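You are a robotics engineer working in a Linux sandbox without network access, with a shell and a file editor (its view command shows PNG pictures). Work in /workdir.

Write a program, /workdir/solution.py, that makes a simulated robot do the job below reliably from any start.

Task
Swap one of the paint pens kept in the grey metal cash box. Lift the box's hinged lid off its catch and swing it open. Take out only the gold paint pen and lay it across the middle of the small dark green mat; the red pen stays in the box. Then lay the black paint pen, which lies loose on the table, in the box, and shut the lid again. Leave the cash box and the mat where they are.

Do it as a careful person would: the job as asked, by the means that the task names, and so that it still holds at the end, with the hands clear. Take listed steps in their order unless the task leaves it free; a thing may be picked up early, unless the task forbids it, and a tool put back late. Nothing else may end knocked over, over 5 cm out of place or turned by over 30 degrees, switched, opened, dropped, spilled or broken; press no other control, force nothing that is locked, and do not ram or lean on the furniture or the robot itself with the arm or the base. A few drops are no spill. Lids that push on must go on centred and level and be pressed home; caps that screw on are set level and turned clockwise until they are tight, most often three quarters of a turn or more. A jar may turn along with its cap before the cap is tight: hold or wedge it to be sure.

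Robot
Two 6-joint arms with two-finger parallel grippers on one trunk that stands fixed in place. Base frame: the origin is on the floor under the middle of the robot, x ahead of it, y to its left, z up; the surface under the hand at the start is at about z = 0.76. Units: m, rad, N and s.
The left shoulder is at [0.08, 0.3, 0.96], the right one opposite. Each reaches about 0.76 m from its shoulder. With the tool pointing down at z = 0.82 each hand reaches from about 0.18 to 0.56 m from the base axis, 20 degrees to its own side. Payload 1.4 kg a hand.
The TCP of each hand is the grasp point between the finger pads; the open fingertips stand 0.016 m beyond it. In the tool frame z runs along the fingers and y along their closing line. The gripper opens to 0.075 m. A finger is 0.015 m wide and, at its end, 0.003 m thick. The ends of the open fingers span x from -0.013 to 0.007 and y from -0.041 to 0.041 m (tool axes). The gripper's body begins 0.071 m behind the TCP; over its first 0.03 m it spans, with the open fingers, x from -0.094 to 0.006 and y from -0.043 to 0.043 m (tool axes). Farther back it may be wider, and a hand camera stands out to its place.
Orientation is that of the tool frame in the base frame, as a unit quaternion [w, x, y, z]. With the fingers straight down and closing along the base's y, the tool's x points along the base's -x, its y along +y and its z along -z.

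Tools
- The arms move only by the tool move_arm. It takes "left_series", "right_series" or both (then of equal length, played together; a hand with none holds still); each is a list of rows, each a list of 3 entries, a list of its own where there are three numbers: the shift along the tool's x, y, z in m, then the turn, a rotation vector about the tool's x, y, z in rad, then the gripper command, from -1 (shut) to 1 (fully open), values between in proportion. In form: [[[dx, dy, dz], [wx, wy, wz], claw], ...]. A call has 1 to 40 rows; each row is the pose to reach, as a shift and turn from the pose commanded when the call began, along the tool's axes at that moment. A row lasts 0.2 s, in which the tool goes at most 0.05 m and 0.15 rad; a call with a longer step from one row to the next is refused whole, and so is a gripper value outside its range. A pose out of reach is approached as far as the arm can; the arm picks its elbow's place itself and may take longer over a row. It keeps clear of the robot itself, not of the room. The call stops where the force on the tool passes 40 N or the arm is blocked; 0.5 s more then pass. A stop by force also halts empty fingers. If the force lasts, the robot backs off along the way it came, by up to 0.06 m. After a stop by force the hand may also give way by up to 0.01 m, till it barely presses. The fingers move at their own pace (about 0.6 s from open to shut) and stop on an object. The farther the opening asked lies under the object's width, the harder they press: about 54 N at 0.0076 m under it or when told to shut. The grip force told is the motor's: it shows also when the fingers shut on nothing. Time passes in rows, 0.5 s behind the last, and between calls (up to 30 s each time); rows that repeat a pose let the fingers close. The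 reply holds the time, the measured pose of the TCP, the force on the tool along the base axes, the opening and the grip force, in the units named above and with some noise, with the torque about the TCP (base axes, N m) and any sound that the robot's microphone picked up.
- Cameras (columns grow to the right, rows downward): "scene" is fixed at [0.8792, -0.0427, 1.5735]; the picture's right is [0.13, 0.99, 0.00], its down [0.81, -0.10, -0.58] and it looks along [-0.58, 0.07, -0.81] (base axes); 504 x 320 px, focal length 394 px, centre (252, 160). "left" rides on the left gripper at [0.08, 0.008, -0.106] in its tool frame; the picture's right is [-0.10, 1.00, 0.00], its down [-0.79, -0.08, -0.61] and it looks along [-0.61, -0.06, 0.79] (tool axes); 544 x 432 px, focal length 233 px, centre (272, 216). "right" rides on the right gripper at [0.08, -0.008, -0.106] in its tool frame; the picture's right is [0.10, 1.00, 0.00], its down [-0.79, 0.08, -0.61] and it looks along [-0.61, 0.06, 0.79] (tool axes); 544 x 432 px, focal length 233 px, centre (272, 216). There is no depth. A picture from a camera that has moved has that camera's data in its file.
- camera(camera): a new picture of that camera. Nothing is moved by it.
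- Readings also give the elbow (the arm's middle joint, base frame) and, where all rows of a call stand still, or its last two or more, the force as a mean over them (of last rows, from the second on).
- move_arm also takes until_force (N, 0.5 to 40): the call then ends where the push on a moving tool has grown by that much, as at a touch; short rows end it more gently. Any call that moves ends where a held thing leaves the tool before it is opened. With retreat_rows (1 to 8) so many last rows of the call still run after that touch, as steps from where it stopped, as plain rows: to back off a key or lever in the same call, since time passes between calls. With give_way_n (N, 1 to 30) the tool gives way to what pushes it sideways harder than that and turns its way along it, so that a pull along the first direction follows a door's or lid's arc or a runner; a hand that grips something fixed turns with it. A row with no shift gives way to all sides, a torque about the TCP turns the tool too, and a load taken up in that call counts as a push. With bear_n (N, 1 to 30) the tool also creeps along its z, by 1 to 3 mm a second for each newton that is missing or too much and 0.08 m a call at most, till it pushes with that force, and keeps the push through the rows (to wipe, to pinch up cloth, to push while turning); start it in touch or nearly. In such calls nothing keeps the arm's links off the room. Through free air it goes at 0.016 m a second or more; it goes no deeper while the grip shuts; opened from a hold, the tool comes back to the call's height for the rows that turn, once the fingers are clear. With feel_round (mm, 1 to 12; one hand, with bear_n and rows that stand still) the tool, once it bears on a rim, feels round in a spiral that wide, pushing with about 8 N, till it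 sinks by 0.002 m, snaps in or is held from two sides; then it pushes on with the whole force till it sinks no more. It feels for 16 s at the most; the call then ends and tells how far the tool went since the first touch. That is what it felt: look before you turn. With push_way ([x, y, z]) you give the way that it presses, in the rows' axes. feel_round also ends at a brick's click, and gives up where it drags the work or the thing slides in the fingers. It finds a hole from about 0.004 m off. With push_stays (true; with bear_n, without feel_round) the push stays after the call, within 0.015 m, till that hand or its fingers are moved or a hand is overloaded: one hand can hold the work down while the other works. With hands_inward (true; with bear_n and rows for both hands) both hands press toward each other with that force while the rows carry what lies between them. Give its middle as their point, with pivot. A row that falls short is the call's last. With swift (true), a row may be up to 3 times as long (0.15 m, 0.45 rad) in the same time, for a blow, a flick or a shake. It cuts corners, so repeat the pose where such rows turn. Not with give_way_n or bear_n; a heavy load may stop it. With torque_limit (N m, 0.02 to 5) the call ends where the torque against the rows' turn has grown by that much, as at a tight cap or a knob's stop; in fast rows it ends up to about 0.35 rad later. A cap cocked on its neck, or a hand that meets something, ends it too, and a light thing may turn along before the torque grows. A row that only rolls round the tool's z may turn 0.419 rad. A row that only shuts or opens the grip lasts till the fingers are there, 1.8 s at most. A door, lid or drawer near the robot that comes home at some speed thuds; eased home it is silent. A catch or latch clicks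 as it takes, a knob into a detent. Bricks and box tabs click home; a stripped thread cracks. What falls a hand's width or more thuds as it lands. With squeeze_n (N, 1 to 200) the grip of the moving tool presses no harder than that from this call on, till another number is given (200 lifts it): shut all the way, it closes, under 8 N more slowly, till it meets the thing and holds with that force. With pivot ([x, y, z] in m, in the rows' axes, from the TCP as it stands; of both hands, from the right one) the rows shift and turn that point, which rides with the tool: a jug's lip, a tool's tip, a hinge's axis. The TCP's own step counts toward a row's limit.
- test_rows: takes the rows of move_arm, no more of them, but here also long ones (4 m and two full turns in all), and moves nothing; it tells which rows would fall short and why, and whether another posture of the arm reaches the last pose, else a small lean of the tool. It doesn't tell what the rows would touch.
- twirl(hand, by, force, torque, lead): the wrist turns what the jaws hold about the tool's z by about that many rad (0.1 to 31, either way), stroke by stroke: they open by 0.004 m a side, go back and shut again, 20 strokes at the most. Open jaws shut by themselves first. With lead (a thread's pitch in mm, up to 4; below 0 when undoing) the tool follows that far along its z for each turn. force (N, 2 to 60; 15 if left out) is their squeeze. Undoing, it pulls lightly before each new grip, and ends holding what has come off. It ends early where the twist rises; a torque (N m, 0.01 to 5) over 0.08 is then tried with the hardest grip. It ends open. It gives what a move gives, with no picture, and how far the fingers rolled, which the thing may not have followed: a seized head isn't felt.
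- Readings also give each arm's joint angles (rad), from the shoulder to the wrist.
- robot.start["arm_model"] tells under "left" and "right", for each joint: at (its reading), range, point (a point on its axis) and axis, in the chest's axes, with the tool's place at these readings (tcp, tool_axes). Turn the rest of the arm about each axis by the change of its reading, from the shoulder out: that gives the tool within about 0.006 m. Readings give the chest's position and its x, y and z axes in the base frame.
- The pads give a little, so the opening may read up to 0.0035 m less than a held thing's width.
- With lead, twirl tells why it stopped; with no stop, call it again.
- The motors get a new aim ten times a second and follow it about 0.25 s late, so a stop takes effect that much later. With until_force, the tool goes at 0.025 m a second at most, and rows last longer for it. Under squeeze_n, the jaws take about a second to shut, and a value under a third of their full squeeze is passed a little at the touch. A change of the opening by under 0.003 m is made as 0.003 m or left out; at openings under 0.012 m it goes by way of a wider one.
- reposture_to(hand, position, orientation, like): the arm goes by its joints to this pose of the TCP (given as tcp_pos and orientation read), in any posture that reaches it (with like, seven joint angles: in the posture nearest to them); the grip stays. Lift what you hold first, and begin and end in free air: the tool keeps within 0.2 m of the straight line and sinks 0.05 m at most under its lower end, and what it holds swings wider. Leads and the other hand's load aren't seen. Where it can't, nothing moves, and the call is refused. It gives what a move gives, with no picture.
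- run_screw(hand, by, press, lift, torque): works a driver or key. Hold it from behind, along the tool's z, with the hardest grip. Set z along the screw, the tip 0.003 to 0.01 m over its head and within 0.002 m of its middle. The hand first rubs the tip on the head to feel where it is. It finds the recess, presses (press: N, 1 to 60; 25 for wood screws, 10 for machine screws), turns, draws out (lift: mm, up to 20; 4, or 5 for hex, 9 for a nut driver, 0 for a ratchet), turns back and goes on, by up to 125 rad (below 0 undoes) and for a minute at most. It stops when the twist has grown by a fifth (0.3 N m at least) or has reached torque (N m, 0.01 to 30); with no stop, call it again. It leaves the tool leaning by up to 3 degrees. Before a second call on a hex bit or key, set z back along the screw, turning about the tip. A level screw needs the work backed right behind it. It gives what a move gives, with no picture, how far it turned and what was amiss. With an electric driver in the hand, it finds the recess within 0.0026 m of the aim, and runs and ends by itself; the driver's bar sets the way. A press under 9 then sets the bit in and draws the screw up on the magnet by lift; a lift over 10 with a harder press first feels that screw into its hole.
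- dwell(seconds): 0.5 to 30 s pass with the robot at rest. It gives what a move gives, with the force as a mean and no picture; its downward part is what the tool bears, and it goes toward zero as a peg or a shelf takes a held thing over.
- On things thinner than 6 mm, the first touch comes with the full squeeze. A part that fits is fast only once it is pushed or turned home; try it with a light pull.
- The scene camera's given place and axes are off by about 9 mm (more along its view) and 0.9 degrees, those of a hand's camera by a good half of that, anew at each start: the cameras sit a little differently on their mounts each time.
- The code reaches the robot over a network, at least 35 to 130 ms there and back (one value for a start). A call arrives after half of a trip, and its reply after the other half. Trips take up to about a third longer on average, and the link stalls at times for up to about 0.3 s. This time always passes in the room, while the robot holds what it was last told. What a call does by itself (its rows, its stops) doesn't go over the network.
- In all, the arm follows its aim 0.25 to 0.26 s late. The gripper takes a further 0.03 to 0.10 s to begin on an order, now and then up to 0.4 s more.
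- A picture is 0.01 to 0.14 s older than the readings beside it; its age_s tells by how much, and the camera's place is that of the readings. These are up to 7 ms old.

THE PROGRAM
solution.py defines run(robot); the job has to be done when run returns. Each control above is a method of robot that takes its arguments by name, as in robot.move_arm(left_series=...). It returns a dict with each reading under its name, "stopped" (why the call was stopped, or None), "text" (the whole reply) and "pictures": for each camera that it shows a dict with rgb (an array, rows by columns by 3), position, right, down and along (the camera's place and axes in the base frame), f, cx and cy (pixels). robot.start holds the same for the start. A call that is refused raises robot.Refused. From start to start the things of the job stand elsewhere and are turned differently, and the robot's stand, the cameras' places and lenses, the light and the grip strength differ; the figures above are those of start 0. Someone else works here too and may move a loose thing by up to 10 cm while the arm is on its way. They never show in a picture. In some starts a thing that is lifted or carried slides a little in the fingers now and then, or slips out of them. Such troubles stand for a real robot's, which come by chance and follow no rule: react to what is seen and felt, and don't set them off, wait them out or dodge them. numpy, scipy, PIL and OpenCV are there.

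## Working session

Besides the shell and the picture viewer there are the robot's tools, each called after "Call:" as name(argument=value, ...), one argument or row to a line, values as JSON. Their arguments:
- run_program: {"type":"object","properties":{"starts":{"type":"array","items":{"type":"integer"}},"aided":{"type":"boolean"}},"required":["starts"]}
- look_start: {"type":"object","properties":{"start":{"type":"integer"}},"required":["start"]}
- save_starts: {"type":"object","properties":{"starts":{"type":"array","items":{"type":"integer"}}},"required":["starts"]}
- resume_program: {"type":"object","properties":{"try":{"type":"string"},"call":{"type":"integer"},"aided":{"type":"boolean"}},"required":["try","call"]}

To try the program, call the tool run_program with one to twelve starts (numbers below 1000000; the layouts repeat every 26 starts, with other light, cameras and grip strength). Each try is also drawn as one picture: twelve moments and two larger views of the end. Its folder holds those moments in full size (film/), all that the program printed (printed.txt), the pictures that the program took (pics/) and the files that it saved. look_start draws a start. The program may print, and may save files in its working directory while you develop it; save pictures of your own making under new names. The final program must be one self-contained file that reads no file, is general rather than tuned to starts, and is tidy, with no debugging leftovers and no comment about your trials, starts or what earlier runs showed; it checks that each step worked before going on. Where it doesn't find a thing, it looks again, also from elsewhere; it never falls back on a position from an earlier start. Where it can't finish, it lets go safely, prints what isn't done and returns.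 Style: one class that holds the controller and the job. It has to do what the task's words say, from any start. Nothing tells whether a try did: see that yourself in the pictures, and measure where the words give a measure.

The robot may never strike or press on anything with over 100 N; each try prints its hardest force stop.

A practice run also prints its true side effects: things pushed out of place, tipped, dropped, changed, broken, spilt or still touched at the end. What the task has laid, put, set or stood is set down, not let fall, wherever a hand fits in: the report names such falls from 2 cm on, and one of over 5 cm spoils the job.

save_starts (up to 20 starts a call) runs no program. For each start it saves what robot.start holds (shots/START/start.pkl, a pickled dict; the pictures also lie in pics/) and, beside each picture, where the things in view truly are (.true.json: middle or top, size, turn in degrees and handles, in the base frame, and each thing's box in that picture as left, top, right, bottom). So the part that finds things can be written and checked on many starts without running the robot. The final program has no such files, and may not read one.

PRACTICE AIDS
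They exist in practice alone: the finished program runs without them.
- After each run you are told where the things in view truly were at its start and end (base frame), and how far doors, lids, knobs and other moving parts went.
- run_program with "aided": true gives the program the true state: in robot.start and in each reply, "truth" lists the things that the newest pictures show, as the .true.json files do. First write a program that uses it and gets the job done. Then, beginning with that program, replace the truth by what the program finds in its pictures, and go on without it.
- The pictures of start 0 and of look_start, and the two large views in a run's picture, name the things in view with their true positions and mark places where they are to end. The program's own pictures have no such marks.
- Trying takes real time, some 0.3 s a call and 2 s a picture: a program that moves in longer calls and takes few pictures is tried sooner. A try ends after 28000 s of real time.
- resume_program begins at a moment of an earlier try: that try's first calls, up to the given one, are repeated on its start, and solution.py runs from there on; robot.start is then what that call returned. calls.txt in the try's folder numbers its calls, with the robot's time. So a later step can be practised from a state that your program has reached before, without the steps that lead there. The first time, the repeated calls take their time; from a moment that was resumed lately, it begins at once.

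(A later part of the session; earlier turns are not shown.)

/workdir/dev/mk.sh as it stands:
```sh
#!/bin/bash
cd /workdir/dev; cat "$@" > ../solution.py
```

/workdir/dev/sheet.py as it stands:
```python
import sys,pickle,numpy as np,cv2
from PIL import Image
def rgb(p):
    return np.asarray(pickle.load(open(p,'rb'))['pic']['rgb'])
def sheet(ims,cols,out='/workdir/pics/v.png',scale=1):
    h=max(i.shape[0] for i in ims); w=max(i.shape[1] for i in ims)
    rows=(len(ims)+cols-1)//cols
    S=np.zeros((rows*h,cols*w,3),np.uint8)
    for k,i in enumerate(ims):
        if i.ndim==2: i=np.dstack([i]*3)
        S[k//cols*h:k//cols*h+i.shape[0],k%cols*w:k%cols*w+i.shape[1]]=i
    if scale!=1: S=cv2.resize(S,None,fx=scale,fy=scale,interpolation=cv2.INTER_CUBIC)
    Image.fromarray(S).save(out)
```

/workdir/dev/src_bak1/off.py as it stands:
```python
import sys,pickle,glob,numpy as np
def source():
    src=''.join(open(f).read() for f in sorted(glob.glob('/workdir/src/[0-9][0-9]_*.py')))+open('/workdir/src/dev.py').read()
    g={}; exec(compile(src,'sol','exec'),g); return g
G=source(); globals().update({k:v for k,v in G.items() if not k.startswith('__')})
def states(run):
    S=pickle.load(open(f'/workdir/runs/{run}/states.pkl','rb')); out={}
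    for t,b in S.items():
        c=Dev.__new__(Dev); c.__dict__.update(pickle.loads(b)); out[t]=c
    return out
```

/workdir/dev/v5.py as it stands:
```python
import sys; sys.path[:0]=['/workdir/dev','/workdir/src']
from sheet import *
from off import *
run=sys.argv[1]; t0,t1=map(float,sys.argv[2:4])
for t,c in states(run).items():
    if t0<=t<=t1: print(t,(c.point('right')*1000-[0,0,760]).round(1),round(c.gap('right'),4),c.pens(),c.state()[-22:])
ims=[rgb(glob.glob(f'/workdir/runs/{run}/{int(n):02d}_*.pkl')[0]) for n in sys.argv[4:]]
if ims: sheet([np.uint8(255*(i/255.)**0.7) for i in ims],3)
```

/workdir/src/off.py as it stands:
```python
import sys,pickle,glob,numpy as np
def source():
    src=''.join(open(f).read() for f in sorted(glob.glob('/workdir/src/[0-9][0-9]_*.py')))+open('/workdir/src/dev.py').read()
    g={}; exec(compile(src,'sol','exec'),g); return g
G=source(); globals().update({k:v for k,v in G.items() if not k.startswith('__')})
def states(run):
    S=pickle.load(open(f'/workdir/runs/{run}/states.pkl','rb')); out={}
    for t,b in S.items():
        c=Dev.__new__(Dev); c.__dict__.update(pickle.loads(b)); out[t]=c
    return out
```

Call:
run_program(
  starts=[18,20,25,11,8,2],
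  aided=true,
)

```text
start 18: the program ran to its end; ended at 259 s after 223 calls; force stops 0; side effects: none; picture: runs/053_start18/film.png
truly, at the start (base frame, m): cash box lid middle [0.52, 0.148, 0.836], turned to -0.0 degrees (shut 0.0, open 105.0); small craft mat middle [0.393, -0.121, 0.761], turned -96.0 degrees; paint pen middle [0.386, -0.03, 0.766], turned -90.0 degrees; cash box middle [0.52, 0.15, 0.786], turned 0.0 degrees; water glass middle [0.35, -0.583, 0.813], turned -90.0 degrees; paint pen cap middle [0.333, -0.031, 0.766], turned -90.0 degrees; ribbon offcut middle [0.69, -0.317, 0.762]; tape backing middle [0.677, -0.193, 0.76], its own corners [[0.68, -0.166, 0.76], [0.653, -0.18, 0.76], [0.674, -0.219, 0.76], [0.701, -0.205, 0.76]], 100% lying open; tape backing middle [0.624, -0.086, 0.76], its own corners [[0.66, -0.066, 0.76], [0.586, -0.07, 0.76], [0.588, -0.106, 0.76], [0.663, -0.102, 0.76]], 100% lying open; paper scrap middle [0.683, -0.452, 0.761], its own corners [[0.729, -0.416, 0.76], [0.624, -0.45, 0.76], [0.636, -0.488, 0.76], [0.741, -0.454, 0.76]], 100% lying open; empty gift bag middle [0.465, -0.665, 0.861]; empty gift bag back handle middle [0.465, -0.648, 1.007], turned -88.0 degrees; packed bath pouf middle [0.696, 0.567, 0.815], turned -86.0 degrees; fern gift bow middle [0.703, 0.541, 0.986], turned -88.0 degrees; body mist bottle middle [0.75, 0.509, 0.855], turned -85.0 degrees; curling ribbon coil middle [0.782, 0.188, 0.772]
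truly, at the end (base frame, m): cash box lid middle [0.524, 0.151, 0.836], turned to -0.0 degrees (shut 0.0, open 105.0); paint pen middle [0.4, -0.125, 0.769], turned -100.0 degrees; small craft mat middle [0.392, -0.123, 0.761], turned -96.0 degrees; paint pen cap middle [0.348, -0.12, 0.769], turned -100.0 degrees; water glass middle [0.35, -0.583, 0.813], turned -90.0 degrees; cash box middle [0.524, 0.153, 0.786], turned 0.0 degrees; paint pen middle [0.54, 0.154, 0.77], turned -94.0 degrees; empty gift bag back handle middle [0.465, -0.648, 1.007], turned -88.0 degrees; empty gift bag middle [0.465, -0.665, 0.861]; ribbon offcut middle [0.69, -0.317, 0.762]; paper scrap middle [0.683, -0.452, 0.761], its own corners [[0.729, -0.416, 0.76], [0.624, -0.45, 0.76], [0.636, -0.488, 0.76], [0.741, -0.454, 0.76]], 100% lying open; tape backing middle [0.677, -0.193, 0.76], its own corners [[0.68, -0.166, 0.76], [0.653, -0.18, 0.76], [0.674, -0.219, 0.76], [0.701, -0.205, 0.76]], 100% lying open; tape backing middle [0.624, -0.086, 0.76], its own corners [[0.66, -0.066, 0.76], [0.586, -0.07, 0.76], [0.588, -0.106, 0.76], [0.663, -0.102, 0.76]], 100% lying open
truly, parts that move: cash box lid turns from 0 (shut) to 105 (open) degrees: -0 at the start, -0 to 105 on the way, -0 at the end
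101.5 grip 0.0115 20.6 [-0.0005  0.0012  0.0079] pen[492, 130, 12]/-92.0/90 mat[393, -121, 1]/-96.0/0 pen[386, -30, 6]/-90.0/90 pen[540, 152, 10]/-88.0/90
145.6 off 0.004560701700396581 pen[400, -125, 9]/-100.0/89 mat[392, -123, 1]/-96.0/0 pen[386, -30, 6]/-90.0/90 pen[540, 152, 10]/-88.0/90
190.9 grip 0.0135 20.3 [0.0006 0.0011 0.0063] pen[400, -125, 9]/-100.0/89 mat[392, -123, 1]/-96.0/0 pen[387, -26, 6]/-90.0/90 pen[540, 152, 10]/-88.0/90
241.4 handle 0.0077 42.3 R [-19.8 -52.5  89.1] [ 0.2 -1.   2.8] L [ -6.   7. 100.] [ 1. -0. -3.] lid 11.5 box [ 7. -2.] moved [2. 0.] 0.0 0
    247.8 ['heard: click']
254.6 shut R [ -17.7 -135.7   89. ] [-0.5 -1.1  0. ] L [ -1.   0. 127.] [-2.  0.  3.] lid -0.0 box [9. 1.] moved [4. 3.] 0.0 0
The gold pen lies across the mat, the black pen is in the box and the lid is shut.

start 20: the program ran to its end; ended at 260 s after 266 calls; force stops 0; side effects: none; picture: runs/053_start20/film.png
truly, at the start (base frame, m): cash box lid middle [0.47, 0.148, 0.836], turned to -0.0 degrees (shut 0.0, open 105.0); small craft mat middle [0.457, -0.002, 0.761], turned -88.0 degrees; paint pen middle [0.336, -0.03, 0.766], turned -90.0 degrees; cash box middle [0.47, 0.15, 0.786], turned 0.0 degrees; ribbon offcut middle [0.64, -0.317, 0.762]; tape backing middle [0.627, -0.193, 0.76], its own corners [[0.63, -0.166, 0.76], [0.603, -0.18, 0.76], [0.624, -0.219, 0.76], [0.651, -0.205, 0.76]], 100% lying open; tape backing middle [0.574, -0.086, 0.76], its own corners [[0.61, -0.066, 0.76], [0.536, -0.07, 0.76], [0.538, -0.106, 0.76], [0.613, -0.102, 0.76]], 100% lying open; paint pen cap middle [0.283, -0.031, 0.766], turned -90.0 degrees; soap box middle [0.665, -0.506, 0.79], turned -164.0 degrees; 50 dollar hang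 tag middle [0.402, 0.637, 0.76], turned -177.0 degrees; packed bath pouf middle [0.646, 0.567, 0.815], turned -86.0 degrees; body mist bottle middle [0.7, 0.509, 0.855], turned -85.0 degrees; curling ribbon coil middle [0.732, 0.188, 0.772]; fern gift bow middle [0.653, 0.541, 0.986], turned -88.0 degrees; curling ribbon middle [0.735, 0.185, 0.763]; 25 dollar hang tag middle [0.288, 0.637, 0.76], turned 177.0 degrees
truly, at the end (base frame, m): cash box lid middle [0.48, 0.15, 0.836], turned to -0.0 degrees (shut 0.0, open 105.0); paint pen middle [0.46, -0.001, 0.769], turned -87.0 degrees; small craft mat middle [0.454, -0.006, 0.761], turned -88.0 degrees; water glass middle [0.3, -0.583, 0.813], turned -90.0 degrees; cash box middle [0.48, 0.152, 0.786], turned -1.0 degrees; 25 dollar hang tag middle [0.288, 0.637, 0.76], turned 177.0 degrees; 35 dollar hang tag middle [0.345, 0.637, 0.76], turned 180.0 degrees; empty gift bag middle [0.415, -0.665, 0.861]; 50 dollar hang tag middle [0.402, 0.637, 0.76], turned -177.0 degrees; paint pen cap middle [0.408, -0.005, 0.77], turned -87.0 degrees; ribbon offcut middle [0.64, -0.317, 0.762]; paper scrap middle [0.633, -0.452, 0.761], its own corners [[0.679, -0.416, 0.76], [0.574, -0.45, 0.76], [0.586, -0.488, 0.76], [0.691, -0.454, 0.76]], 100% lying open; tape backing middle [0.627, -0.193, 0.76], its own corners [[0.63, -0.166, 0.76], [0.603, -0.18, 0.76], [0.624, -0.219, 0.76], [0.651, -0.205, 0.76]], 100% lying open; tape backing middle [0.574, -0.086, 0.76], its own corners [[0.61, -0.066, 0.76], [0.536, -0.07, 0.76], [0.538, -0.106, 0.76], [0.613, -0.102, 0.76]], 100% lying open; fern gift bow middle [0.653, 0.541, 0.986], turned -88.0 degrees; packed bath pouf middle [0.646, 0.567, 0.815], turned -86.0 degrees
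truly, parts that move: cash box lid turns from 0 (shut) to 105 (open) degrees: -0 at the start, -0 to 105 on the way, -0 at the end
103.4 grip 0.013 16.1 [0.0012 0.0011 0.0099] pen[442, 135, 10]/-91.0/90 mat[457, -2, 1]/-88.0/0 pen[336, -30, 6]/-90.0/90 pen[492, 152, 10]/-90.0/90
137.3 off 0.004326661530557007 pen[460, -1, 9]/-87.0/89 mat[454, -6, 1]/-88.0/0 pen[336, -30, 6]/-90.0/90 pen[492, 152, 10]/-90.0/90
194.3 grip 0.0099 22.5 [-0.0011  0.0002  0.0043] pen[460, -1, 9]/-87.0/89 mat[454, -6, 1]/-88.0/0 pen[334, -34, 6]/-93.0/90 pen[492, 152, 10]/-90.0/90
244.0 handle 0.0078 45.7 R [-17.  -52.9  90.8] [-0.4 -1.8  3.5] L [ -2.   6. 112.] [ 3. -1. -6.] lid 14.0 box [15. -2.] moved [7. 0.] -1.0 0
    250.2 ['heard: click']
255.8 shut R [ -16.4 -135.6   95.4] [ 0.2 -0.4  1. ] L [ -1.   1. 130.] [-1. -0.  1.] lid -0.0 box [18. -0.] moved [10.  2.] -1.0 0
The gold pen lies across the mat, the black pen is in the box and the lid is shut.

start 25: the program ran to its end; ended at 254 s after 158 calls; force stops 0; side effects: none; picture: runs/053_start25/film.png
truly, at the start (base frame, m): cash box lid middle [0.57, 0.048, 0.836], turned to -0.0 degrees (shut 0.0, open 105.0); paint pen middle [0.536, 0.033, 0.77], turned -90.0 degrees; small craft mat middle [0.575, -0.329, 0.761], turned 12.0 degrees; paint pen middle [0.436, -0.13, 0.766], turned -90.0 degrees; paint pen cap middle [0.383, -0.131, 0.766], turned -90.0 degrees; 25 dollar hang tag middle [0.388, 0.537, 0.76], turned 177.0 degrees; 35 dollar hang tag middle [0.445, 0.537, 0.76], turned 180.0 degrees; 50 dollar hang tag middle [0.502, 0.537, 0.76], turned -177.0 degrees; paint pen cap middle [0.484, 0.032, 0.77], turned -90.0 degrees; tape backing middle [0.674, -0.186, 0.76], its own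 corners [[0.71, -0.166, 0.76], [0.636, -0.17, 0.76], [0.638, -0.206, 0.76], [0.713, -0.202, 0.76]], 100% lying open; cash box middle [0.57, 0.05, 0.786], turned 0.0 degrees; tape backing middle [0.727, -0.293, 0.76], its own corners [[0.73, -0.266, 0.76], [0.703, -0.28, 0.76], [0.724, -0.319, 0.76], [0.751, -0.305, 0.76]], 100% lying open; ribbon offcut middle [0.74, -0.417, 0.762]; water glass middle [0.4, -0.683, 0.813], turned -90.0 degrees; fern gift bow middle [0.753, 0.441, 0.986], turned -88.0 degrees; fern gift bag middle [0.786, 0.451, 0.861]
truly, at the end (base frame, m): cash box lid middle [0.576, 0.067, 0.836], turned to -0.0 degrees (shut 0.0, open 105.0); paint pen middle [0.569, -0.342, 0.769], turned -174.0 degrees; small craft mat middle [0.57, -0.332, 0.761], turned 12.0 degrees; 25 dollar hang tag middle [0.388, 0.537, 0.76], turned 177.0 degrees; 35 dollar hang tag middle [0.445, 0.537, 0.76], turned 180.0 degrees; paint pen cap middle [0.559, -0.29, 0.769], turned -173.0 degrees; 50 dollar hang tag middle [0.502, 0.537, 0.76], turned -177.0 degrees; water glass middle [0.4, -0.683, 0.813], turned -90.0 degrees; cash box middle [0.576, 0.069, 0.786], turned 1.0 degrees; tape backing middle [0.674, -0.186, 0.76], its own corners [[0.71, -0.166, 0.76], [0.636, -0.17, 0.76], [0.638, -0.206, 0.76], [0.713, -0.202, 0.76]], 100% lying open
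truly, parts that move: cash box lid turns from 0 (shut) to 105 (open) degrees: -0 at the start, -0 to 105 on the way, -0 at the end
99.4 grip 0.0132 15.3 [0.0002 0.0006 0.0114] pen[541, 39, 10]/-89.0/89 mat[575, -329, 1]/12.0/0 pen[436, -130, 6]/-90.0/90 pen[591, 60, 10]/-86.0/90
138.9 off 0.005003998401278568 pen[569, -342, 9]/-174.0/89 mat[570, -332, 1]/12.0/0 pen[436, -130, 6]/-90.0/90 pen[591, 60, 10]/-86.0/90
187.2 grip 0.0137 20.8 [-0.0022 -0.      0.0059] pen[569, -342, 9]/-174.0/89 mat[570, -332, 1]/12.0/0 pen[438, -127, 6]/-89.0/90 pen[591, 60, 10]/-86.0/90
238.0 handle 0.0078 19.7 R [-18.3 -51.9  90.5] [-0.6 -1.2  1.9] L [ -5.   4. 109.] [ 2. -0. -4.] lid 10.6 box [-7.  0.] moved [3. 3.] 1.0 0
    243.9 ['heard: click']
250.2 shut R [ -19.3 -136.1   87.2] [-0.4 -0.6  0.1] L [ -1.   3. 131.] [-1. -0.  1.] lid -0.0 box [-4. 16.] moved [ 6. 19.] 1.0 0
The gold pen lies across the mat, the black pen is in the box and the lid is shut.

start 11: the program ran to its end; ended at 397 s after 390 calls; force stops 0; side effects: none; picture: runs/053_start11/film.png
truly, at the start (base frame, m): cash box lid middle [0.47, 0.098, 0.836], turned to -0.0 degrees (shut 0.0, open 105.0); small craft mat middle [0.465, -0.062, 0.761], turned 30.0 degrees; paint pen middle [0.336, -0.08, 0.766], turned -90.0 degrees; cash box middle [0.47, 0.1, 0.786], turned 0.0 degrees; tape backing middle [0.627, -0.243, 0.76], its own corners [[0.63, -0.216, 0.76], [0.603, -0.23, 0.76], [0.624, -0.269, 0.76], [0.651, -0.255, 0.76]], 100% lying open; tape backing middle [0.574, -0.136, 0.76], its own corners [[0.61, -0.116, 0.76], [0.536, -0.12, 0.76], [0.538, -0.156, 0.76], [0.613, -0.152, 0.76]], 100% lying open; paint pen cap middle [0.283, -0.081, 0.766], turned -90.0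 degrees; ribbon offcut middle [0.64, -0.367, 0.762]; 50 dollar hang tag middle [0.402, 0.587, 0.76], turned -177.0 degrees; 35 dollar hang tag middle [0.345, 0.587, 0.76], turned 180.0 degrees; paper scrap middle [0.633, -0.502, 0.761], its own corners [[0.679, -0.466, 0.76], [0.574, -0.5, 0.76], [0.586, -0.538, 0.76], [0.691, -0.504, 0.76]], 100% lying open; packed bath pouf middle [0.646, 0.517, 0.815], turned -86.0 degrees; fern gift bow middle [0.653, 0.491, 0.986], turned -88.0 degrees; body mist bottle middle [0.7, 0.459, 0.855], turned -85.0 degrees; fern gift bag middle [0.686, 0.501, 0.861]; water glass middle [0.3, -0.633, 0.813], turned -90.0 degrees
truly, at the end (base frame, m): cash box lid middle [0.477, 0.115, 0.836], turned to -0.0 degrees (shut 0.0, open 105.0); paint pen middle [0.459, -0.069, 0.768], turned -151.0 degrees; small craft mat middle [0.465, -0.062, 0.761], turned 30.0 degrees; paint pen middle [0.466, 0.102, 0.77], turned 92.0 degrees; 25 dollar hang tag middle [0.288, 0.587, 0.76], turned 177.0 degrees; 35 dollar hang tag middle [0.345, 0.587, 0.76], turned 180.0 degrees; 50 dollar hang tag middle [0.402, 0.587, 0.76], turned -177.0 degrees; cash box middle [0.476, 0.117, 0.786], turned 4.0 degrees; water glass middle [0.3, -0.633, 0.813], turned -90.0 degrees; paint pen cap middle [0.433, -0.024, 0.768], turned -151.0 degrees; tape backing middle [0.574, -0.136, 0.76], its own corners [[0.61, -0.116, 0.76], [0.536, -0.12, 0.76], [0.538, -0.156, 0.76], [0.613, -0.152, 0.76]], 100% lying open; tape backing middle [0.627, -0.243, 0.76], its own corners [[0.63, -0.216, 0.76], [0.603, -0.23, 0.76], [0.624, -0.269, 0.76], [0.651, -0.255, 0.76]], 100% lying open; ribbon offcut middle [0.64, -0.367, 0.762]; fern gift bow middle [0.653, 0.491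, 0.986], turned -88.0 degrees; empty gift bag middle [0.415, -0.715, 0.861]; packed bath pouf middle [0.646, 0.517, 0.815], turned -86.0 degrees
truly, parts that move: cash box lid turns from 0 (shut) to 105 (open) degrees: -0 at the start, -0 to 105 on the way, -0 at the end
109.4 grip 0.0137 16.1 [0.001  0.0003 0.0036] pen[441, 85, 10]/-91.0/90 mat[465, -62, 1]/30.0/0 pen[336, -80, 6]/-90.0/90 pen[490, 109, 10]/-87.0/90
    112.6 ['stopped in row 1 (right hand): the held thing left the tool; the commanded pose is now the measured one']
146.2 pic 16 spot red None
168.3 grip 0.0114 20.4 [0.0043 0.0003 0.0079] pen[433, 104, 11]/-115.0/90 mat[465, -62, 1]/30.0/0 pen[336, -80, 6]/-90.0/90 pen[493, 118, 10]/-102.0/90
    206.4 ['stopped in row 1 (right hand): the held thing left the tool; the commanded pose is now the measured one']
210.1 off 0.009037698822155773 pen[459, -69, 8]/-151.0/90 mat[465, -62, 1]/30.0/0 pen[336, -80, 6]/-90.0/90 pen[493, 118, 10]/-102.0/90
265.4 grip 0.0117 19.2 [-0.0011 -0.0006  0.0038] pen[459, -69, 8]/-151.0/90 mat[465, -62, 1]/30.0/0 pen[337, -80, 6]/-89.0/90 pen[493, 118, 10]/-102.0/90
    267.3 ['stopped in row 4 (right hand): the held thing left the tool; the commanded pose is now the measured one']
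328.6 grip 0.0118 20.0 [-0.0006 -0.0018  0.0013] pen[459, -69, 8]/-151.0/90 mat[465, -62, 1]/30.0/0 pen[331, -61, 6]/88.0/90 pen[493, 118, 10]/-102.0/90
380.1 handle 0.0079 20.7 R [-18.4 -51.9  92.9] [-0.1 -1.4  2.6] L [ -5.   8. 105.] [ 1. -1. -3.] lid 11.7 box [-11.  -1.] moved [2. 8.] 3.0 0
    386.6 ['heard: click']
392.7 shut R [ -17.8 -136.    93.4] [-0.2 -0.5  0.3] L [  1.   4. 127.] [-2. -0.  3.] lid -0.0 box [-8.  7.] moved [ 5. 16.] 4.0 0
The gold pen lies across the mat, the black pen is in the box and the lid is shut.

start 8: the program ran to its end; ended at 246 s after 165 calls; force stops 1, the hardest at 40 N; side effects: none; picture: runs/053_start8/film.png
truly, at the start (base frame, m): cash box lid middle [0.47, 0.098, 0.836], turned to -0.0 degrees (shut 0.0, open 105.0); small craft mat middle [0.474, -0.069, 0.761], turned -46.0 degrees; paint pen middle [0.336, -0.08, 0.766], turned -90.0 degrees; cash box middle [0.47, 0.1, 0.786], turned 0.0 degrees; tape backing middle [0.627, -0.243, 0.76], its own corners [[0.63, -0.216, 0.76], [0.603, -0.23, 0.76], [0.624, -0.269, 0.76], [0.651, -0.255, 0.76]], 100% lying open; tape backing middle [0.574, -0.136, 0.76], its own corners [[0.61, -0.116, 0.76], [0.536, -0.12, 0.76], [0.538, -0.156, 0.76], [0.613, -0.152, 0.76]], 100% lying open; paint pen cap middle [0.283, -0.081, 0.766], turned -90.0 degrees; ribbon offcut middle [0.64, -0.367, 0.762]; 50 dollar hang tag middle [0.402, 0.587, 0.76], turned -177.0 degrees; 35 dollar hang tag middle [0.345, 0.587, 0.76], turned 180.0 degrees; paper scrap middle [0.633, -0.502, 0.761], its own corners [[0.679, -0.466, 0.76], [0.574, -0.5, 0.76], [0.586, -0.538, 0.76], [0.691, -0.504, 0.76]], 100% lying open; packed bath pouf middle [0.646, 0.517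, 0.815], turned -86.0 degrees; 25 dollar hang tag middle [0.288, 0.587, 0.76], turned 177.0 degrees; fern gift bow middle [0.653, 0.491, 0.986], turned -88.0 degrees; body mist bottle middle [0.7, 0.459, 0.855], turned -85.0 degrees; fern gift bag middle [0.686, 0.501, 0.861]
truly, at the end (base frame, m): cash box lid middle [0.479, 0.102, 0.836], turned to -0.0 degrees (shut 0.0, open 105.0); paint pen middle [0.476, -0.06, 0.769], turned -45.0 degrees; small craft mat middle [0.473, -0.07, 0.761], turned -46.0 degrees; 25 dollar hang tag middle [0.288, 0.587, 0.76], turned 177.0 degrees; 35 dollar hang tag middle [0.345, 0.587, 0.76], turned 180.0 degrees; paint pen cap middle [0.439, -0.097, 0.77], turned -45.0 degrees; water glass middle [0.3, -0.633, 0.813], turned -90.0 degrees; 50 dollar hang tag middle [0.402, 0.587, 0.76], turned -177.0 degrees; cash box middle [0.479, 0.104, 0.786], turned -3.0 degrees; paint pen middle [0.494, 0.103, 0.77], turned -93.0 degrees; tape backing middle [0.574, -0.136, 0.76], its own corners [[0.61, -0.116, 0.76], [0.536, -0.12, 0.76], [0.538, -0.156, 0.76], [0.613, -0.152, 0.76]], 100% lying open; tape backing middle [0.627, -0.243, 0.76], its own corners [[0.63, -0.216, 0.76], [0.603, -0.23, 0.76], [0.624, -0.269, 0.76], [0.651, -0.255, 0.76]], 100% lying open; ribbon offcut middle [0.64, -0.367, 0.762]; fern gift bow middle [0.653, 0.491, 0.986], turned -88.0 degrees; empty gift bag middle [0.415, -0.715, 0.861]; packed bath pouf middle [0.646, 0.517, 0.815], turned -86.0 degrees
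truly, parts that move: cash box lid turns from 0 (shut) to 105 (open) degrees: -0 at the start, -0 to 105 on the way, -0 at the end
101.0 grip 0.0135 16.8 [0.0007 0.0001 0.0047] pen[440, 81, 10]/-95.0/90 mat[474, -69, 1]/-46.0/0 pen[336, -80, 6]/-90.0/90 pen[491, 100, 10]/-92.0/90
133.9 off 0.005813776741499604 pen[476, -60, 9]/-45.0/89 mat[473, -70, 1]/-46.0/0 pen[336, -80, 6]/-90.0/90 pen[491, 100, 10]/-92.0/90
178.9 grip 0.01 28.0 [0.0004 0.0006 0.002 ] pen[476, -60, 9]/-45.0/89 mat[473, -70, 1]/-46.0/0 pen[336, -79, 6]/-89.0/90 pen[491, 100, 10]/-92.0/90
230.5 handle 0.0078 21.5 R [-17.7 -54.1  91.4] [-0.2 -0.9  3.2] L [ -2.   5. 112.] [ 3. -1. -6.] lid 14.8 box [ 8. -4.] moved [6. 0.] -3.0 0
    236.2 ['heard: click', 'stopped in row 11 (left hand): the force on the tool passed its limit at 40 N (the readings are from after the stop); the commanded pose is no
241.9 shut R [ -15.4 -137.4   96.1] [-0.  -0.3  0.4] L [ -0.   3. 128.] [-1. -0.  2.] lid -0.0 box [11.  0.] moved [9. 4.] -3.0 0
The gold pen lies across the mat, the black pen is in the box and the lid is shut.

start 2: the program ran to its end; ended at 274 s after 179 calls; force stops 0; side effects: none; picture: runs/053_start2/film.png
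truly, at the start (base frame, m): cash box lid middle [0.52, 0.098, 0.836], turned to -0.0 degrees (shut 0.0, open 105.0); small craft mat middle [0.541, -0.217, 0.761], turned -78.0 degrees; paint pen middle [0.386, -0.08, 0.766], turned -90.0 degrees; paint pen cap middle [0.333, -0.081, 0.766], turned -90.0 degrees; cash box middle [0.52, 0.1, 0.786], turned 0.0 degrees; tape backing middle [0.624, -0.136, 0.76], its own corners [[0.66, -0.116, 0.76], [0.586, -0.12, 0.76], [0.588, -0.156, 0.76], [0.663, -0.152, 0.76]], 100% lying open; tape backing middle [0.677, -0.243, 0.76], its own corners [[0.68, -0.216, 0.76], [0.653, -0.23, 0.76], [0.674, -0.269, 0.76], [0.701, -0.255, 0.76]], 100% lying open; 35 dollar hang tag middle [0.395, 0.587, 0.76], turned 180.0 degrees; 50 dollar hang tag middle [0.452, 0.587, 0.76], turned -177.0 degrees; ribbon offcut middle [0.69, -0.367, 0.762]; water glass middle [0.35, -0.633, 0.813], turned -90.0 degrees; paper scrap middle [0.683, -0.502, 0.761], its own corners [[0.729, -0.466, 0.76], [0.624, -0.5, 0.76], [0.636, -0.538, 0.76], [0.741, -0.504, 0.76]], 100% lying open; packed bath pouf middle [0.696, 0.517, 0.815], turned -86.0 degrees; fern gift bow middle [0.703, 0.491, 0.986], turned -88.0 degrees; body mist bottle middle [0.75, 0.459, 0.855], turned -85.0 degrees; fern gift bag middle [0.736, 0.501, 0.861]
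truly, at the end (base frame, m): cash box lid middle [0.521, 0.108, 0.836], turned to -0.0 degrees (shut 0.0, open 105.0); paint pen middle [0.555, -0.222, 0.769], turned -89.0 degrees; small craft mat middle [0.545, -0.216, 0.761], turned -78.0 degrees; paint pen cap middle [0.503, -0.227, 0.769], turned -89.0 degrees; 35 dollar hang tag middle [0.395, 0.587, 0.76], turned 180.0 degrees; water glass middle [0.35, -0.633, 0.813], turned -90.0 degrees; 50 dollar hang tag middle [0.452, 0.587, 0.76], turned -177.0 degrees; cash box middle [0.52, 0.11, 0.786], turned 3.0 degrees; empty gift bag back handle middle [0.465, -0.698, 1.007], turned -88.0 degrees; tape backing middle [0.624, -0.136, 0.76], its own corners [[0.66, -0.116, 0.76], [0.586, -0.12, 0.76], [0.588, -0.156, 0.76], [0.663, -0.152, 0.76]], 100% lying open; empty gift bag middle [0.465, -0.715, 0.861]; tape backing middle [0.677, -0.243, 0.76], its own corners [[0.68, -0.216, 0.76], [0.653, -0.23, 0.76], [0.674, -0.269, 0.76], [0.701, -0.255, 0.76]], 100% lying open; ribbon offcut middle [0.69, -0.367, 0.762]; empty gift bag front handle middle [0.465, -0.731, 1.001], turned -90.0 degrees; fern gift bow middle [0.703, 0.491, 0.986], turned -88.0 degrees
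truly, parts that move: cash box lid turns from 0 (shut) to 105 (open) degrees: -0 at the start, -0 to 105 on the way, -0 at the end
110.1 grip 0.0131 16.1 [0.0018 0.0001 0.0071] pen[488, 86, 10]/-95.0/90 mat[541, -217, 1]/-78.0/0 pen[386, -80, 6]/-90.0/90 pen[537, 93, 10]/-103.0/90
150.5 off 0.009264987857520406 pen[555, -222, 9]/-89.0/89 mat[545, -216, 1]/-78.0/0 pen[386, -80, 6]/-90.0/90 pen[537, 93, 10]/-103.0/90
205.5 grip 0.0122 18.9 [0.0003 0.0011 0.0058] pen[555, -222, 9]/-89.0/89 mat[545, -216, 1]/-78.0/0 pen[387, -78, 6]/-92.0/90 pen[537, 93, 10]/-103.0/90
256.8 handle 0.008 21.7 R [-17.1 -52.5  89.2] [-0.  -0.8  3.2] L [ -3.   9. 104.] [ 1. -1. -3.] lid 9.6 box [-17.   2.] moved [0. 7.] 3.0 0
    262.7 ['heard: click']
269.5 shut R [ -17.7 -135.    85.5] [-0.9 -1.6  0.4] L [ -1.   3. 126.] [-1.  0.  2.] lid -0.0 box [-17.   5.] moved [ 0. 10.] 3.0 0
The gold pen lies across the mat, the black pen is in the box and the lid is shut.
```

```bash
cd /workdir/dev; grep -v "test " ../runs/053_start2/log.txt | sed -n '/^6[0-9].*spot/,/ off /p' | cut -c1-150 | grep -v "sink 0.01[0-9]0"; python v5.py 053_start2 60 111 | cut -c1-150 | awk '{k=$0; sub(/^[^p]*pen/,"",k); if(k!=p) print; p=k}'
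```

```text
61.6 pic 4 spot red [467. 131. 617. 147.]
61.6 pic 4 spot gold [419. 108. 562. 123.]
61.6 pic 5 spot black [467. -59. 302. -62.]
63.5 pic 6 spot black [311. -66. 449. -64.]
63.5 pic 7 spot mat [ 536. -198.  584. -187.]
65.5 pic 8 spot mat [ 531. -213.  579. -202.]
67.9 pic 9 spot red [468. 130. 618. 145.]
67.9 pic 9 spot gold [421. 107. 563. 121.]
    plan [ 517. -217.  764.] [(-12.0, [14.0, 5.0, 0.0])]
    plan [457. 107. 760.] [(-2.5, [3.0, 15.0, 16.0])]
70.3 pic 10 spot gold [426. 103. 569. 118.]
70.3 pic 10 spot red [469. 126. 627. 144.]
    plan [458. 103. 764.] [(-3.8, [3.0, 15.0, 16.0])]
    plan [459.  79. 764.] [(-2.6, [3.0, 15.0, 16.0])]
80.2 sink 0.0080 [0.0008 0.0018 0.0003] 
83.2 sink 0.0040 [0.0022 0.0017 0.004 ] 
86.3 sink 0.0000 [0.0046 0.0022 0.0082] 
86.3 datum 0.0082 pen[489, 92, 10]/-86.0/90 mat[541, -217, 1]/-78.0/0 pen[386, -80, 6]/-90.0/90 pen[537, 113, 10]/-85.0/90
    plan [458. 103. 764.] [(-3.8, [3.0, 15.0, 16.0])]
91.4 sink 0.0240 [ 0.0001 -0.0013 -0.0002] 
91.4 pic 11 spot gold [425. 101. 558. 116.]
91.4 pic 11 spot red [462. 124. 614. 141.]
    plan [454. 101. 764.] [(-0.7, [3.0, 15.0, 16.0])]
97.7 sink 0.0040 [ 0.0016 -0.      0.0002] 
102.4 sink -0.0040 [0.0019 0.0001 0.0039] 
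105.4 sink -0.0080 [0.0034 0.0026 0.0086] 
108.4 sink 0.0011 [ 0.0013  0.0003 -0.0009] 
110.1 grip 0.0131 16.1 [0.0018 0.0001 0.0071] pen[488, 86, 10]/-95.0/90 mat[541, -217, 1]/-78.0/0 pen[386, -80, 6]/-90.0/90 pen[537, 93, 10]/-103.0/90
    plan [ 515. -217.  764.] [(-12.0, [14.0, 15.0, 0.0])]
114.4 stub 0.049 
114.4 pic 12 spot mat [ 520. -217.  568. -205.]
    plan [ 525. -216.  764.] [(-12.0, [14.0, 15.0, 0.0])]
115.8 stub 0.048 
115.8 pic 13 spot mat [ 516. -218.  565. -207.]
    plan [ 520. -218.  764.] [(-12.0, [14.0, 15.0, 0.0])]
128.5 sink 0.0060 [-0.     -0.0015 -0.    ] 
131.3 sink 0.0020 [-0.0009 -0.0021 -0.0008] 
134.0 sink -0.0020 [0.0015 0.0004 0.0013] 
136.8 sink -0.0060 [0.0061 0.0005 0.0056] 
141.2 sink 0.0090 [-0.001   0.0007 -0.002 ] 
141.2 stub 0.048 
141.2 pic 14 spot mat [ 520. -217.  569. -207.]
    plan [ 524. -216.  764.] [(-12.0, [12.0, 15.0, 0.0])]
145.2 sink 0.0090 [-0.001  -0.0008 -0.0021] 
145.2 stub 0.048 
145.2 pic 15 spot mat [ 519. -217.  568. -206.]
    plan [ 523. -216.  764.] [(-12.0, [12.0, 15.0, 0.0])]
147.9 pen laid pen[555, -222, 9]/-89.0/89 mat[545, -216, 1]/-78.0/0 pen[386, -80, 6]/-90.0/90 pen[537, 93, 10]/-103.0/90
150.5 pic 16 spot gold [ 488. -223.  628. -208.]
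150.5 pic 16 spot mat [ 526. -216.  575. -206.]
150.5 off 0.009264987857520406 pen[555, -222, 9]/-89.0/89 mat[545, -216, 1]/-78.0/0 pen[386, -80, 6]/-90.0/90 pen[537, 93, 10]/-103.0/90
60.8 [453.   84.2 122.4] 0.0749 mat[541, -217, 1]/-78.0/0 pen[386, -80, 6]/-90.0/90  moved [ 2. 12.] 4.0 0
61.6 [453.4  84.6 124. ] 0.0749 pen[489, 92, 10]/-86.0/90 mat[541, -217, 1]/-78.0/0 pen[386, -80, 6]/-90.0/90 pen[537, 113, 10]/-85.0/90  moved [ 2. 1
65.5 [ 545.4 -192.   123.7] 0.0749 pen[489, 92, 10]/-86.0/90 mat[541, -217, 1]/-78.0/0 pen[386, -80, 6]/-90.0/90 pen[537, 113, 10]/-85.0/90  moved [ 2
67.9 [452.1  84.  123.8] 0.0749 pen[489, 92, 10]/-86.0/90 mat[541, -217, 1]/-78.0/0 pen[386, -80, 6]/-90.0/90 pen[537, 113, 10]/-85.0/90  moved [ 2. 1
102.4 [455.5 101.4  10.3] 0.0221 pen[487, 85, 10]/-92.0/90 mat[541, -217, 1]/-78.0/0 pen[386, -80, 6]/-90.0/90 pen[537, 95, 10]/-100.0/90  moved [ 2. 
105.4 [457.1 104.   11.1] 0.0221 pen[488, 85, 10]/-94.0/90 mat[541, -217, 1]/-78.0/0 pen[386, -80, 6]/-90.0/90 pen[537, 93, 10]/-103.0/90  moved [ 2. 
110.1 [455.3 101.4  11.1] 0.0131 pen[488, 86, 10]/-95.0/90 mat[541, -217, 1]/-78.0/0 pen[386, -80, 6]/-90.0/90 pen[537, 93, 10]/-103.0/90  moved [ 2. 
```

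```bash
cd /workdir/src; ls; wc -l *.py; cat mk.sh; cat 00_head.py 05_class.py 10_motion.py
```

```text
00_head.py
02_vision.py
05_class.py
10_motion.py
20_sight.py
30_catch.py
40_lid.py
50_pens.py
60_job.py
dev.py
emb.py
mk.sh
off.py
old_40_lid_handle.txt
state.txt
t1.py
t10.py
t11.py
t12.py
t2.py
t3.py
t4.py
t5.py
t6.py
t7.py
t8.py
t9.py
  100 00_head.py
  153 02_vision.py
   19 05_class.py
  137 10_motion.py
  156 20_sight.py
  116 30_catch.py
   78 40_lid.py
  256 50_pens.py
   85 60_job.py
   70 dev.py
    7 emb.py
   10 off.py
    6 t1.py
    5 t10.py
    2 t11.py
   27 t12.py
   23 t2.py
   19 t3.py
    5 t4.py
   23 t5.py
   27 t6.py
    6 t7.py
   19 t8.py
    6 t9.py
 1355 total
#!/bin/bash
cd /workdir/src; cat [0-9][0-9]_*.py dev.py "$@" > ../solution.py; python -m py_compile ../solution.py
"""Swap the gold paint pen in the cash box for the black one on the table."""
from contextlib import suppress
from itertools import product

import cv2
import numpy as np
from scipy.optimize import least_squares
from scipy.spatial.transform import Rotation

HANDS = ("left", "right")
JOINTS = [0, 1, 3, 4, 5, 6]                               # the readings that are real joints
STIFFNESS = np.array([80.0, 80, 80, 10, 10, 10])          # N m / rad
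FRICTION = np.array([0.4, 1.0, 1.1, 0.13, 0.1, 0.1])      # N m
WOBBLE = (-1.5, 1.5, -1.2, 1.2, -0.9, 0.9, -0.6, 0.6, 0)  # in shares of the friction
ELBOW = 3
BEFORE_BOX = [0.2, 0.8, 0, 1.9, -0.5, 0.5, 0.8]           # postures that seed the inverse kinematics
BEHIND_BOX = [0, 1, 0, 1.4, 1, 0.7, 1.4]
BEHIND_LID = [0.1, 0, 0, 2.2, 0, 1, -0.3]
OVER_TABLE = [0.4, 0.8, 0, 1.4, 1, 1.5, 0.4]
SHOULDER = np.array([0.08, -0.3, 0.96])                   # the right one
UP = np.array([0.0, 0.0, 1.0])
DOWN = np.diag([-1.0, 1.0, -1.0])
TIP = np.array([-0.003, 0.0, 0.016])                      # between the fingertips, tool frame
HEEL = np.array([0.004, -0.0375, 0.016])                  # corner of the right hand's lower finger
TABLE = 0.76
WALL = 0.084                                              # the cash box's half width
HINGE = np.array([0.0, 0.086, 0.054])                     # in the box's frame
LEVER_X = -0.013                                          # where along the lip the finger levers
LID_DEPTH = 0.024                                         # from the lid's rim to its ceiling
PROPPED = 11                                              # degrees that the lid is open on the finger

PEN = 0.138                                               # a paint pen's length
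PEN_RADIUS = 0.006
PEN_GAP = 0.034                                           # the opening that comes down round a pen
LOOSE_GAP = 0.022                                         # and that which cages it without a grip
TILTS = range(0, 35, 5)                                   # degrees that the hand may lean to reach it
STUB = 0.03                                               # how much of a held pen sticks out behind
CARRY = TABLE + 0.095                                     # the fingertips' height over the box's walls
BENCH = np.array([0.45, -0.1, TABLE])                     # the middle of where things may lie
VANTAGES = [(0.36, -0.14), (0.36, -0.32), (0.5, -0.3), (0.5, -0.14)]


def turn(axis, degrees):
    return Rotation.from_euler(axis, degrees, degrees=True).as_matrix()


def rotvec(matrix):
    return Rotation.from_matrix(matrix).as_rotvec()


def rotmat(vector):
    return Rotation.from_rotvec(vector).as_matrix()


def pointing(azimuth, tilt, roll=0.0):
    """Fingers down, tilted toward the azimuth, then rolled about that direction."""
    return turn("z", azimuth) @ turn("x", roll) @ turn("y", -tilt) @ DOWN


def azimuth_of(vector):
    return np.degrees(np.arctan2(vector[1], vector[0]))


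def heading(axes):
    """The azimuth of a hand that points down."""
    return azimuth_of(axes[:, 1]) - 90


def angle_between(first, second):
    return abs((first - second + 180) % 360 - 180)


def alike(first, second, distance):
    """Whether two poses differ by less than this distance and by a small turn."""
    return (np.linalg.norm(np.subtract(first[0], second[0])) < distance
            and np.linalg.norm(rotvec(first[1] @ second[1].T)) < 0.25)


def claw_for(gap):
    return float(np.clip(gap / 0.0375 - 1, -1, 1))


def foot_on(ends, point):
    """The point of the line through two ends that lies nearest to this one."""
    along = ends[1] - ends[0]
    return ends[0] + along * ((point - ends[0]) @ along) / (along @ along)


def distance_to(ends, points):
    """How far points lie from the stretch between two ends, seen from above."""
    along, rays = (ends[1] - ends[0])[:2], (points - ends[0])[..., :2]
    share = np.clip(rays @ along / (along @ along), 0, 1)
    return np.linalg.norm(rays - share[..., None] * along, axis=-1)


def placed(point, axes, offset=TIP):
    """The TCP pose that puts a point of the tool at a point of the room."""
    return np.asarray(point, float) - axes @ offset, axes


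class PenSwap:
    def __init__(self, robot):
        self.robot = robot
        self.now = robot.start
        self.model = robot.start["arm_model"]
        self.datum = {hand: np.zeros(3) for hand in HANDS}    # how far the readings are off, as felt
        self.aim = {hand: self.pose(hand) for hand in HANDS}
        self.adrift = False                               # whether the commands in self.aim are in doubt
        self.claw = {hand: 1.0 for hand in HANDS}
        self.rest = {hand: placed([0.3, side * 0.34, TABLE + 0.16], DOWN) for hand, side in zip(HANDS, (1, -1))}
        self.mount = np.zeros(3)                          # correction of the right camera's place
        self.skew = np.zeros(3)                           # correction of the scene camera's place
        self.box_centre, self.box_axes = None, None
        self.tray = None                                  # the open box as the right camera sees it
        self.front, self.rear = None, None                # where the hands clamp the box
        self.seen = {}                                    # the ends of each pen and of the mat
        self.tilt, self.stub = 0, STUB                    # how the pen is held
        self.clicked = False

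    # ------------------------------------------------------------------ kinematics

    def pose(self, hand):
        w, x, y, z = self.now[hand + "_orientation"]
        return self.now[hand + "_tcp_pos"] - self.datum[hand], Rotation.from_quat([x, y, z, w]).as_matrix()

    def point(self, hand, offset=TIP):
        position, axes = self.pose(hand)
        return position + axes @ offset

    def angles(self, hand):
        return np.array(self.now[hand + "_joint angles"])

    def gap(self, hand):
        return self.now[hand + "_finger_gap"]

    def forward(self, hand, angles):
        """TCP position, tool axes and Jacobian at these joint angles."""
        arm = self.model[hand]
        axes, shift, lines = np.eye(3), np.zeros(3), []
        for j in JOINTS:
            axis, centre = np.array(arm["axis"][j]), np.array(arm["point"][j])
            axis /= np.linalg.norm(axis)
            lines.append((axes @ axis, axes @ centre + shift))
            step = rotmat(axis * (angles[j] - arm["at"][j]))
            shift, axes = shift + axes @ (centre - step @ centre), axes @ step
        tcp = axes @ arm["tcp"] + shift
        jacobian = np.array([np.r_[np.cross(a, tcp - c), a] for a, c in lines]).T
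        return tcp + self.now["chest position"], axes @ np.transpose(arm["tool_axes"]), jacobian

    def inverse(self, hand, pose, seed=None):
        """Joint angles for a pose and their least distance from a limit (-1 if out of reach)."""
        angles = self.angles(hand) if seed is None else np.array(seed, float)
        low, high = np.transpose(self.model[hand]["range"])
        for _ in range(40):
            position, axes, jacobian = self.forward(hand, angles)
            error = np.r_[pose[0] - position, rotvec(pose[1] @ axes.T)]
            if np.abs(error).max() < 2e-4:
                return angles, np.minimum(angles - low, high - angles)[JOINTS].min()
            step = np.linalg.solve(jacobian.T @ jacobian + 1e-4 * np.eye(6), jacobian.T @ error)
            angles[JOINTS] += step * min(1.0, 0.4 / np.abs(step).max())
            angles = np.clip(angles, low, high)
        return angles, -1.0

    def reaches(self, hand, pose, seed):
        angles, margin = self.inverse(hand, pose, seed)
        return margin > 0.15 and angles[ELBOW] > 0.6

    def reachable(self, hand, poses, seed):
        """The first of these poses that the arm reaches with room to spare."""
        for pose in poses:
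            if self.reaches(hand, pose, seed):
                return pose
        raise RuntimeError(f"a place is out of the {hand} arm's reach")

    def straining(self, hand, pose, wrench=np.zeros(6), torques=0.0):
        """The command under which the soft arm, at a pose, exerts a wrench and further joint torques."""
        angles = self.inverse(hand, pose)[0]
        before, before_axes, jacobian = self.forward(hand, angles)
        angles[JOINTS] += (jacobian.T @ wrench + torques) / STIFFNESS
        after, after_axes, _ = self.forward(hand, angles)
        return pose[0] + after - before, after_axes @ before_axes.T @ pose[1]

    def pushing(self, hand, point, axes, force, offset=TIP):
        """The command under which a point of the tool pushes with this force at this point."""
        return self.straining(hand, placed(point, axes, offset), np.r_[force, np.cross(axes @ offset, force)])

    # ------------------------------------------------------------------ motion

    def rows(self, hand, path):
        origin, axes = self.aim[hand]
        return [[(axes.T @ (p - origin)).tolist(), rotvec(axes.T @ r).tolist(), self.claw[hand]] for p, r in path]

    def play(self, paths, **options):
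        """Run lists of poses; false if the robot stopped or cut the call short."""
        for first in range(0, max(map(len, paths.values())), 40):
            series = {hand + "_series": self.rows(hand, path[first:first + 40]) for hand, path in paths.items()}
            self.now = self.robot.move_arm(**series, **options)
            self.clicked |= "click" in self.now["text"]
            short = "out of reach" in self.now["text"]
            self.adrift |= short
            cut = short or self.now["stopped"]
            for hand, path in paths.items():
                self.aim[hand] = self.pose(hand) if cut else path[first:first + 40][-1]
            if cut:
                return False
        return True

    def glide(self, *stations, step=0.04, swing=0.13, hold=0, **options):
        """Move the commands of one hand or both along straight lines from station to station."""
        paths = {hand: [self.aim[hand]] for hand in stations[0]}
        for goals in stations:
            starts = {hand: paths[hand][-1] for hand in goals}
            moves = {hand: (p - starts[hand][0], rotvec(starts[hand][1].T @ r))
                     for hand, (p, r) in goals.items()}
            rows = max(int(max(np.linalg.norm(d) / step, np.linalg.norm(w) / swing)) + 1
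                       for d, w in moves.values())
            for hand, (d, w) in moves.items():
                paths[hand] += [(starts[hand][0] + s * d, starts[hand][1] @ rotmat(s * w))
                                for s in np.arange(1, rows + 1) / rows]
        return self.play({hand: path[1:] + path[-1:] * hold for hand, path in paths.items()}, **options)

    def travel(self, goals, seeds=None):
        """Move through free air with all joints turning evenly, which keeps them in range."""
        ends = {}
        for hand, goal in goals.items():
            start = self.inverse(hand, self.aim[hand])[0]
            end, margin = self.inverse(hand, goal, (seeds or {}).get(hand, start))
            if margin < 0:
                raise RuntimeError(f"a pose is out of the {hand} arm's reach")
            ends[hand] = start, end
        rows = 1
        while True:
            paths = {hand: [self.forward(hand, a + (b - a) * i / rows)[:2] for i in range(rows + 1)]
                     for hand, (a, b) in ends.items()}
            worst = max(max(np.linalg.norm(q - p) / 0.045, np.linalg.norm(rotvec(r.T @ s)) / 0.14)
                        for path in paths.values() for (p, r), (q, s) in zip(path, path[1:]))
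            if worst <= 1:
                return self.play({hand: path[1:] for hand, path in paths.items()})
            rows = max(rows + 1, int(rows * worst))

    def settle(self, goals):
        """Glide to poses and work the joints free of their friction with a dying wobble."""
        return self.glide(goals, *[{hand: self.straining(hand, goal, torques=share * FRICTION)
                                    for hand, goal in goals.items()} for share in WOBBLE])

    def realign(self):
        """After a row that fell short, learn in free air where the right hand is commanded to."""
        if self.adrift:
            self.adrift = False
            self.settle({"right": self.aim["right"]})
            self.aim["right"] = self.pose("right")

    def set_gap(self, hand, gap, **options):
        self.claw[hand] = claw_for(gap)
        self.play({hand: [self.aim[hand]] * 3}, **options)
```

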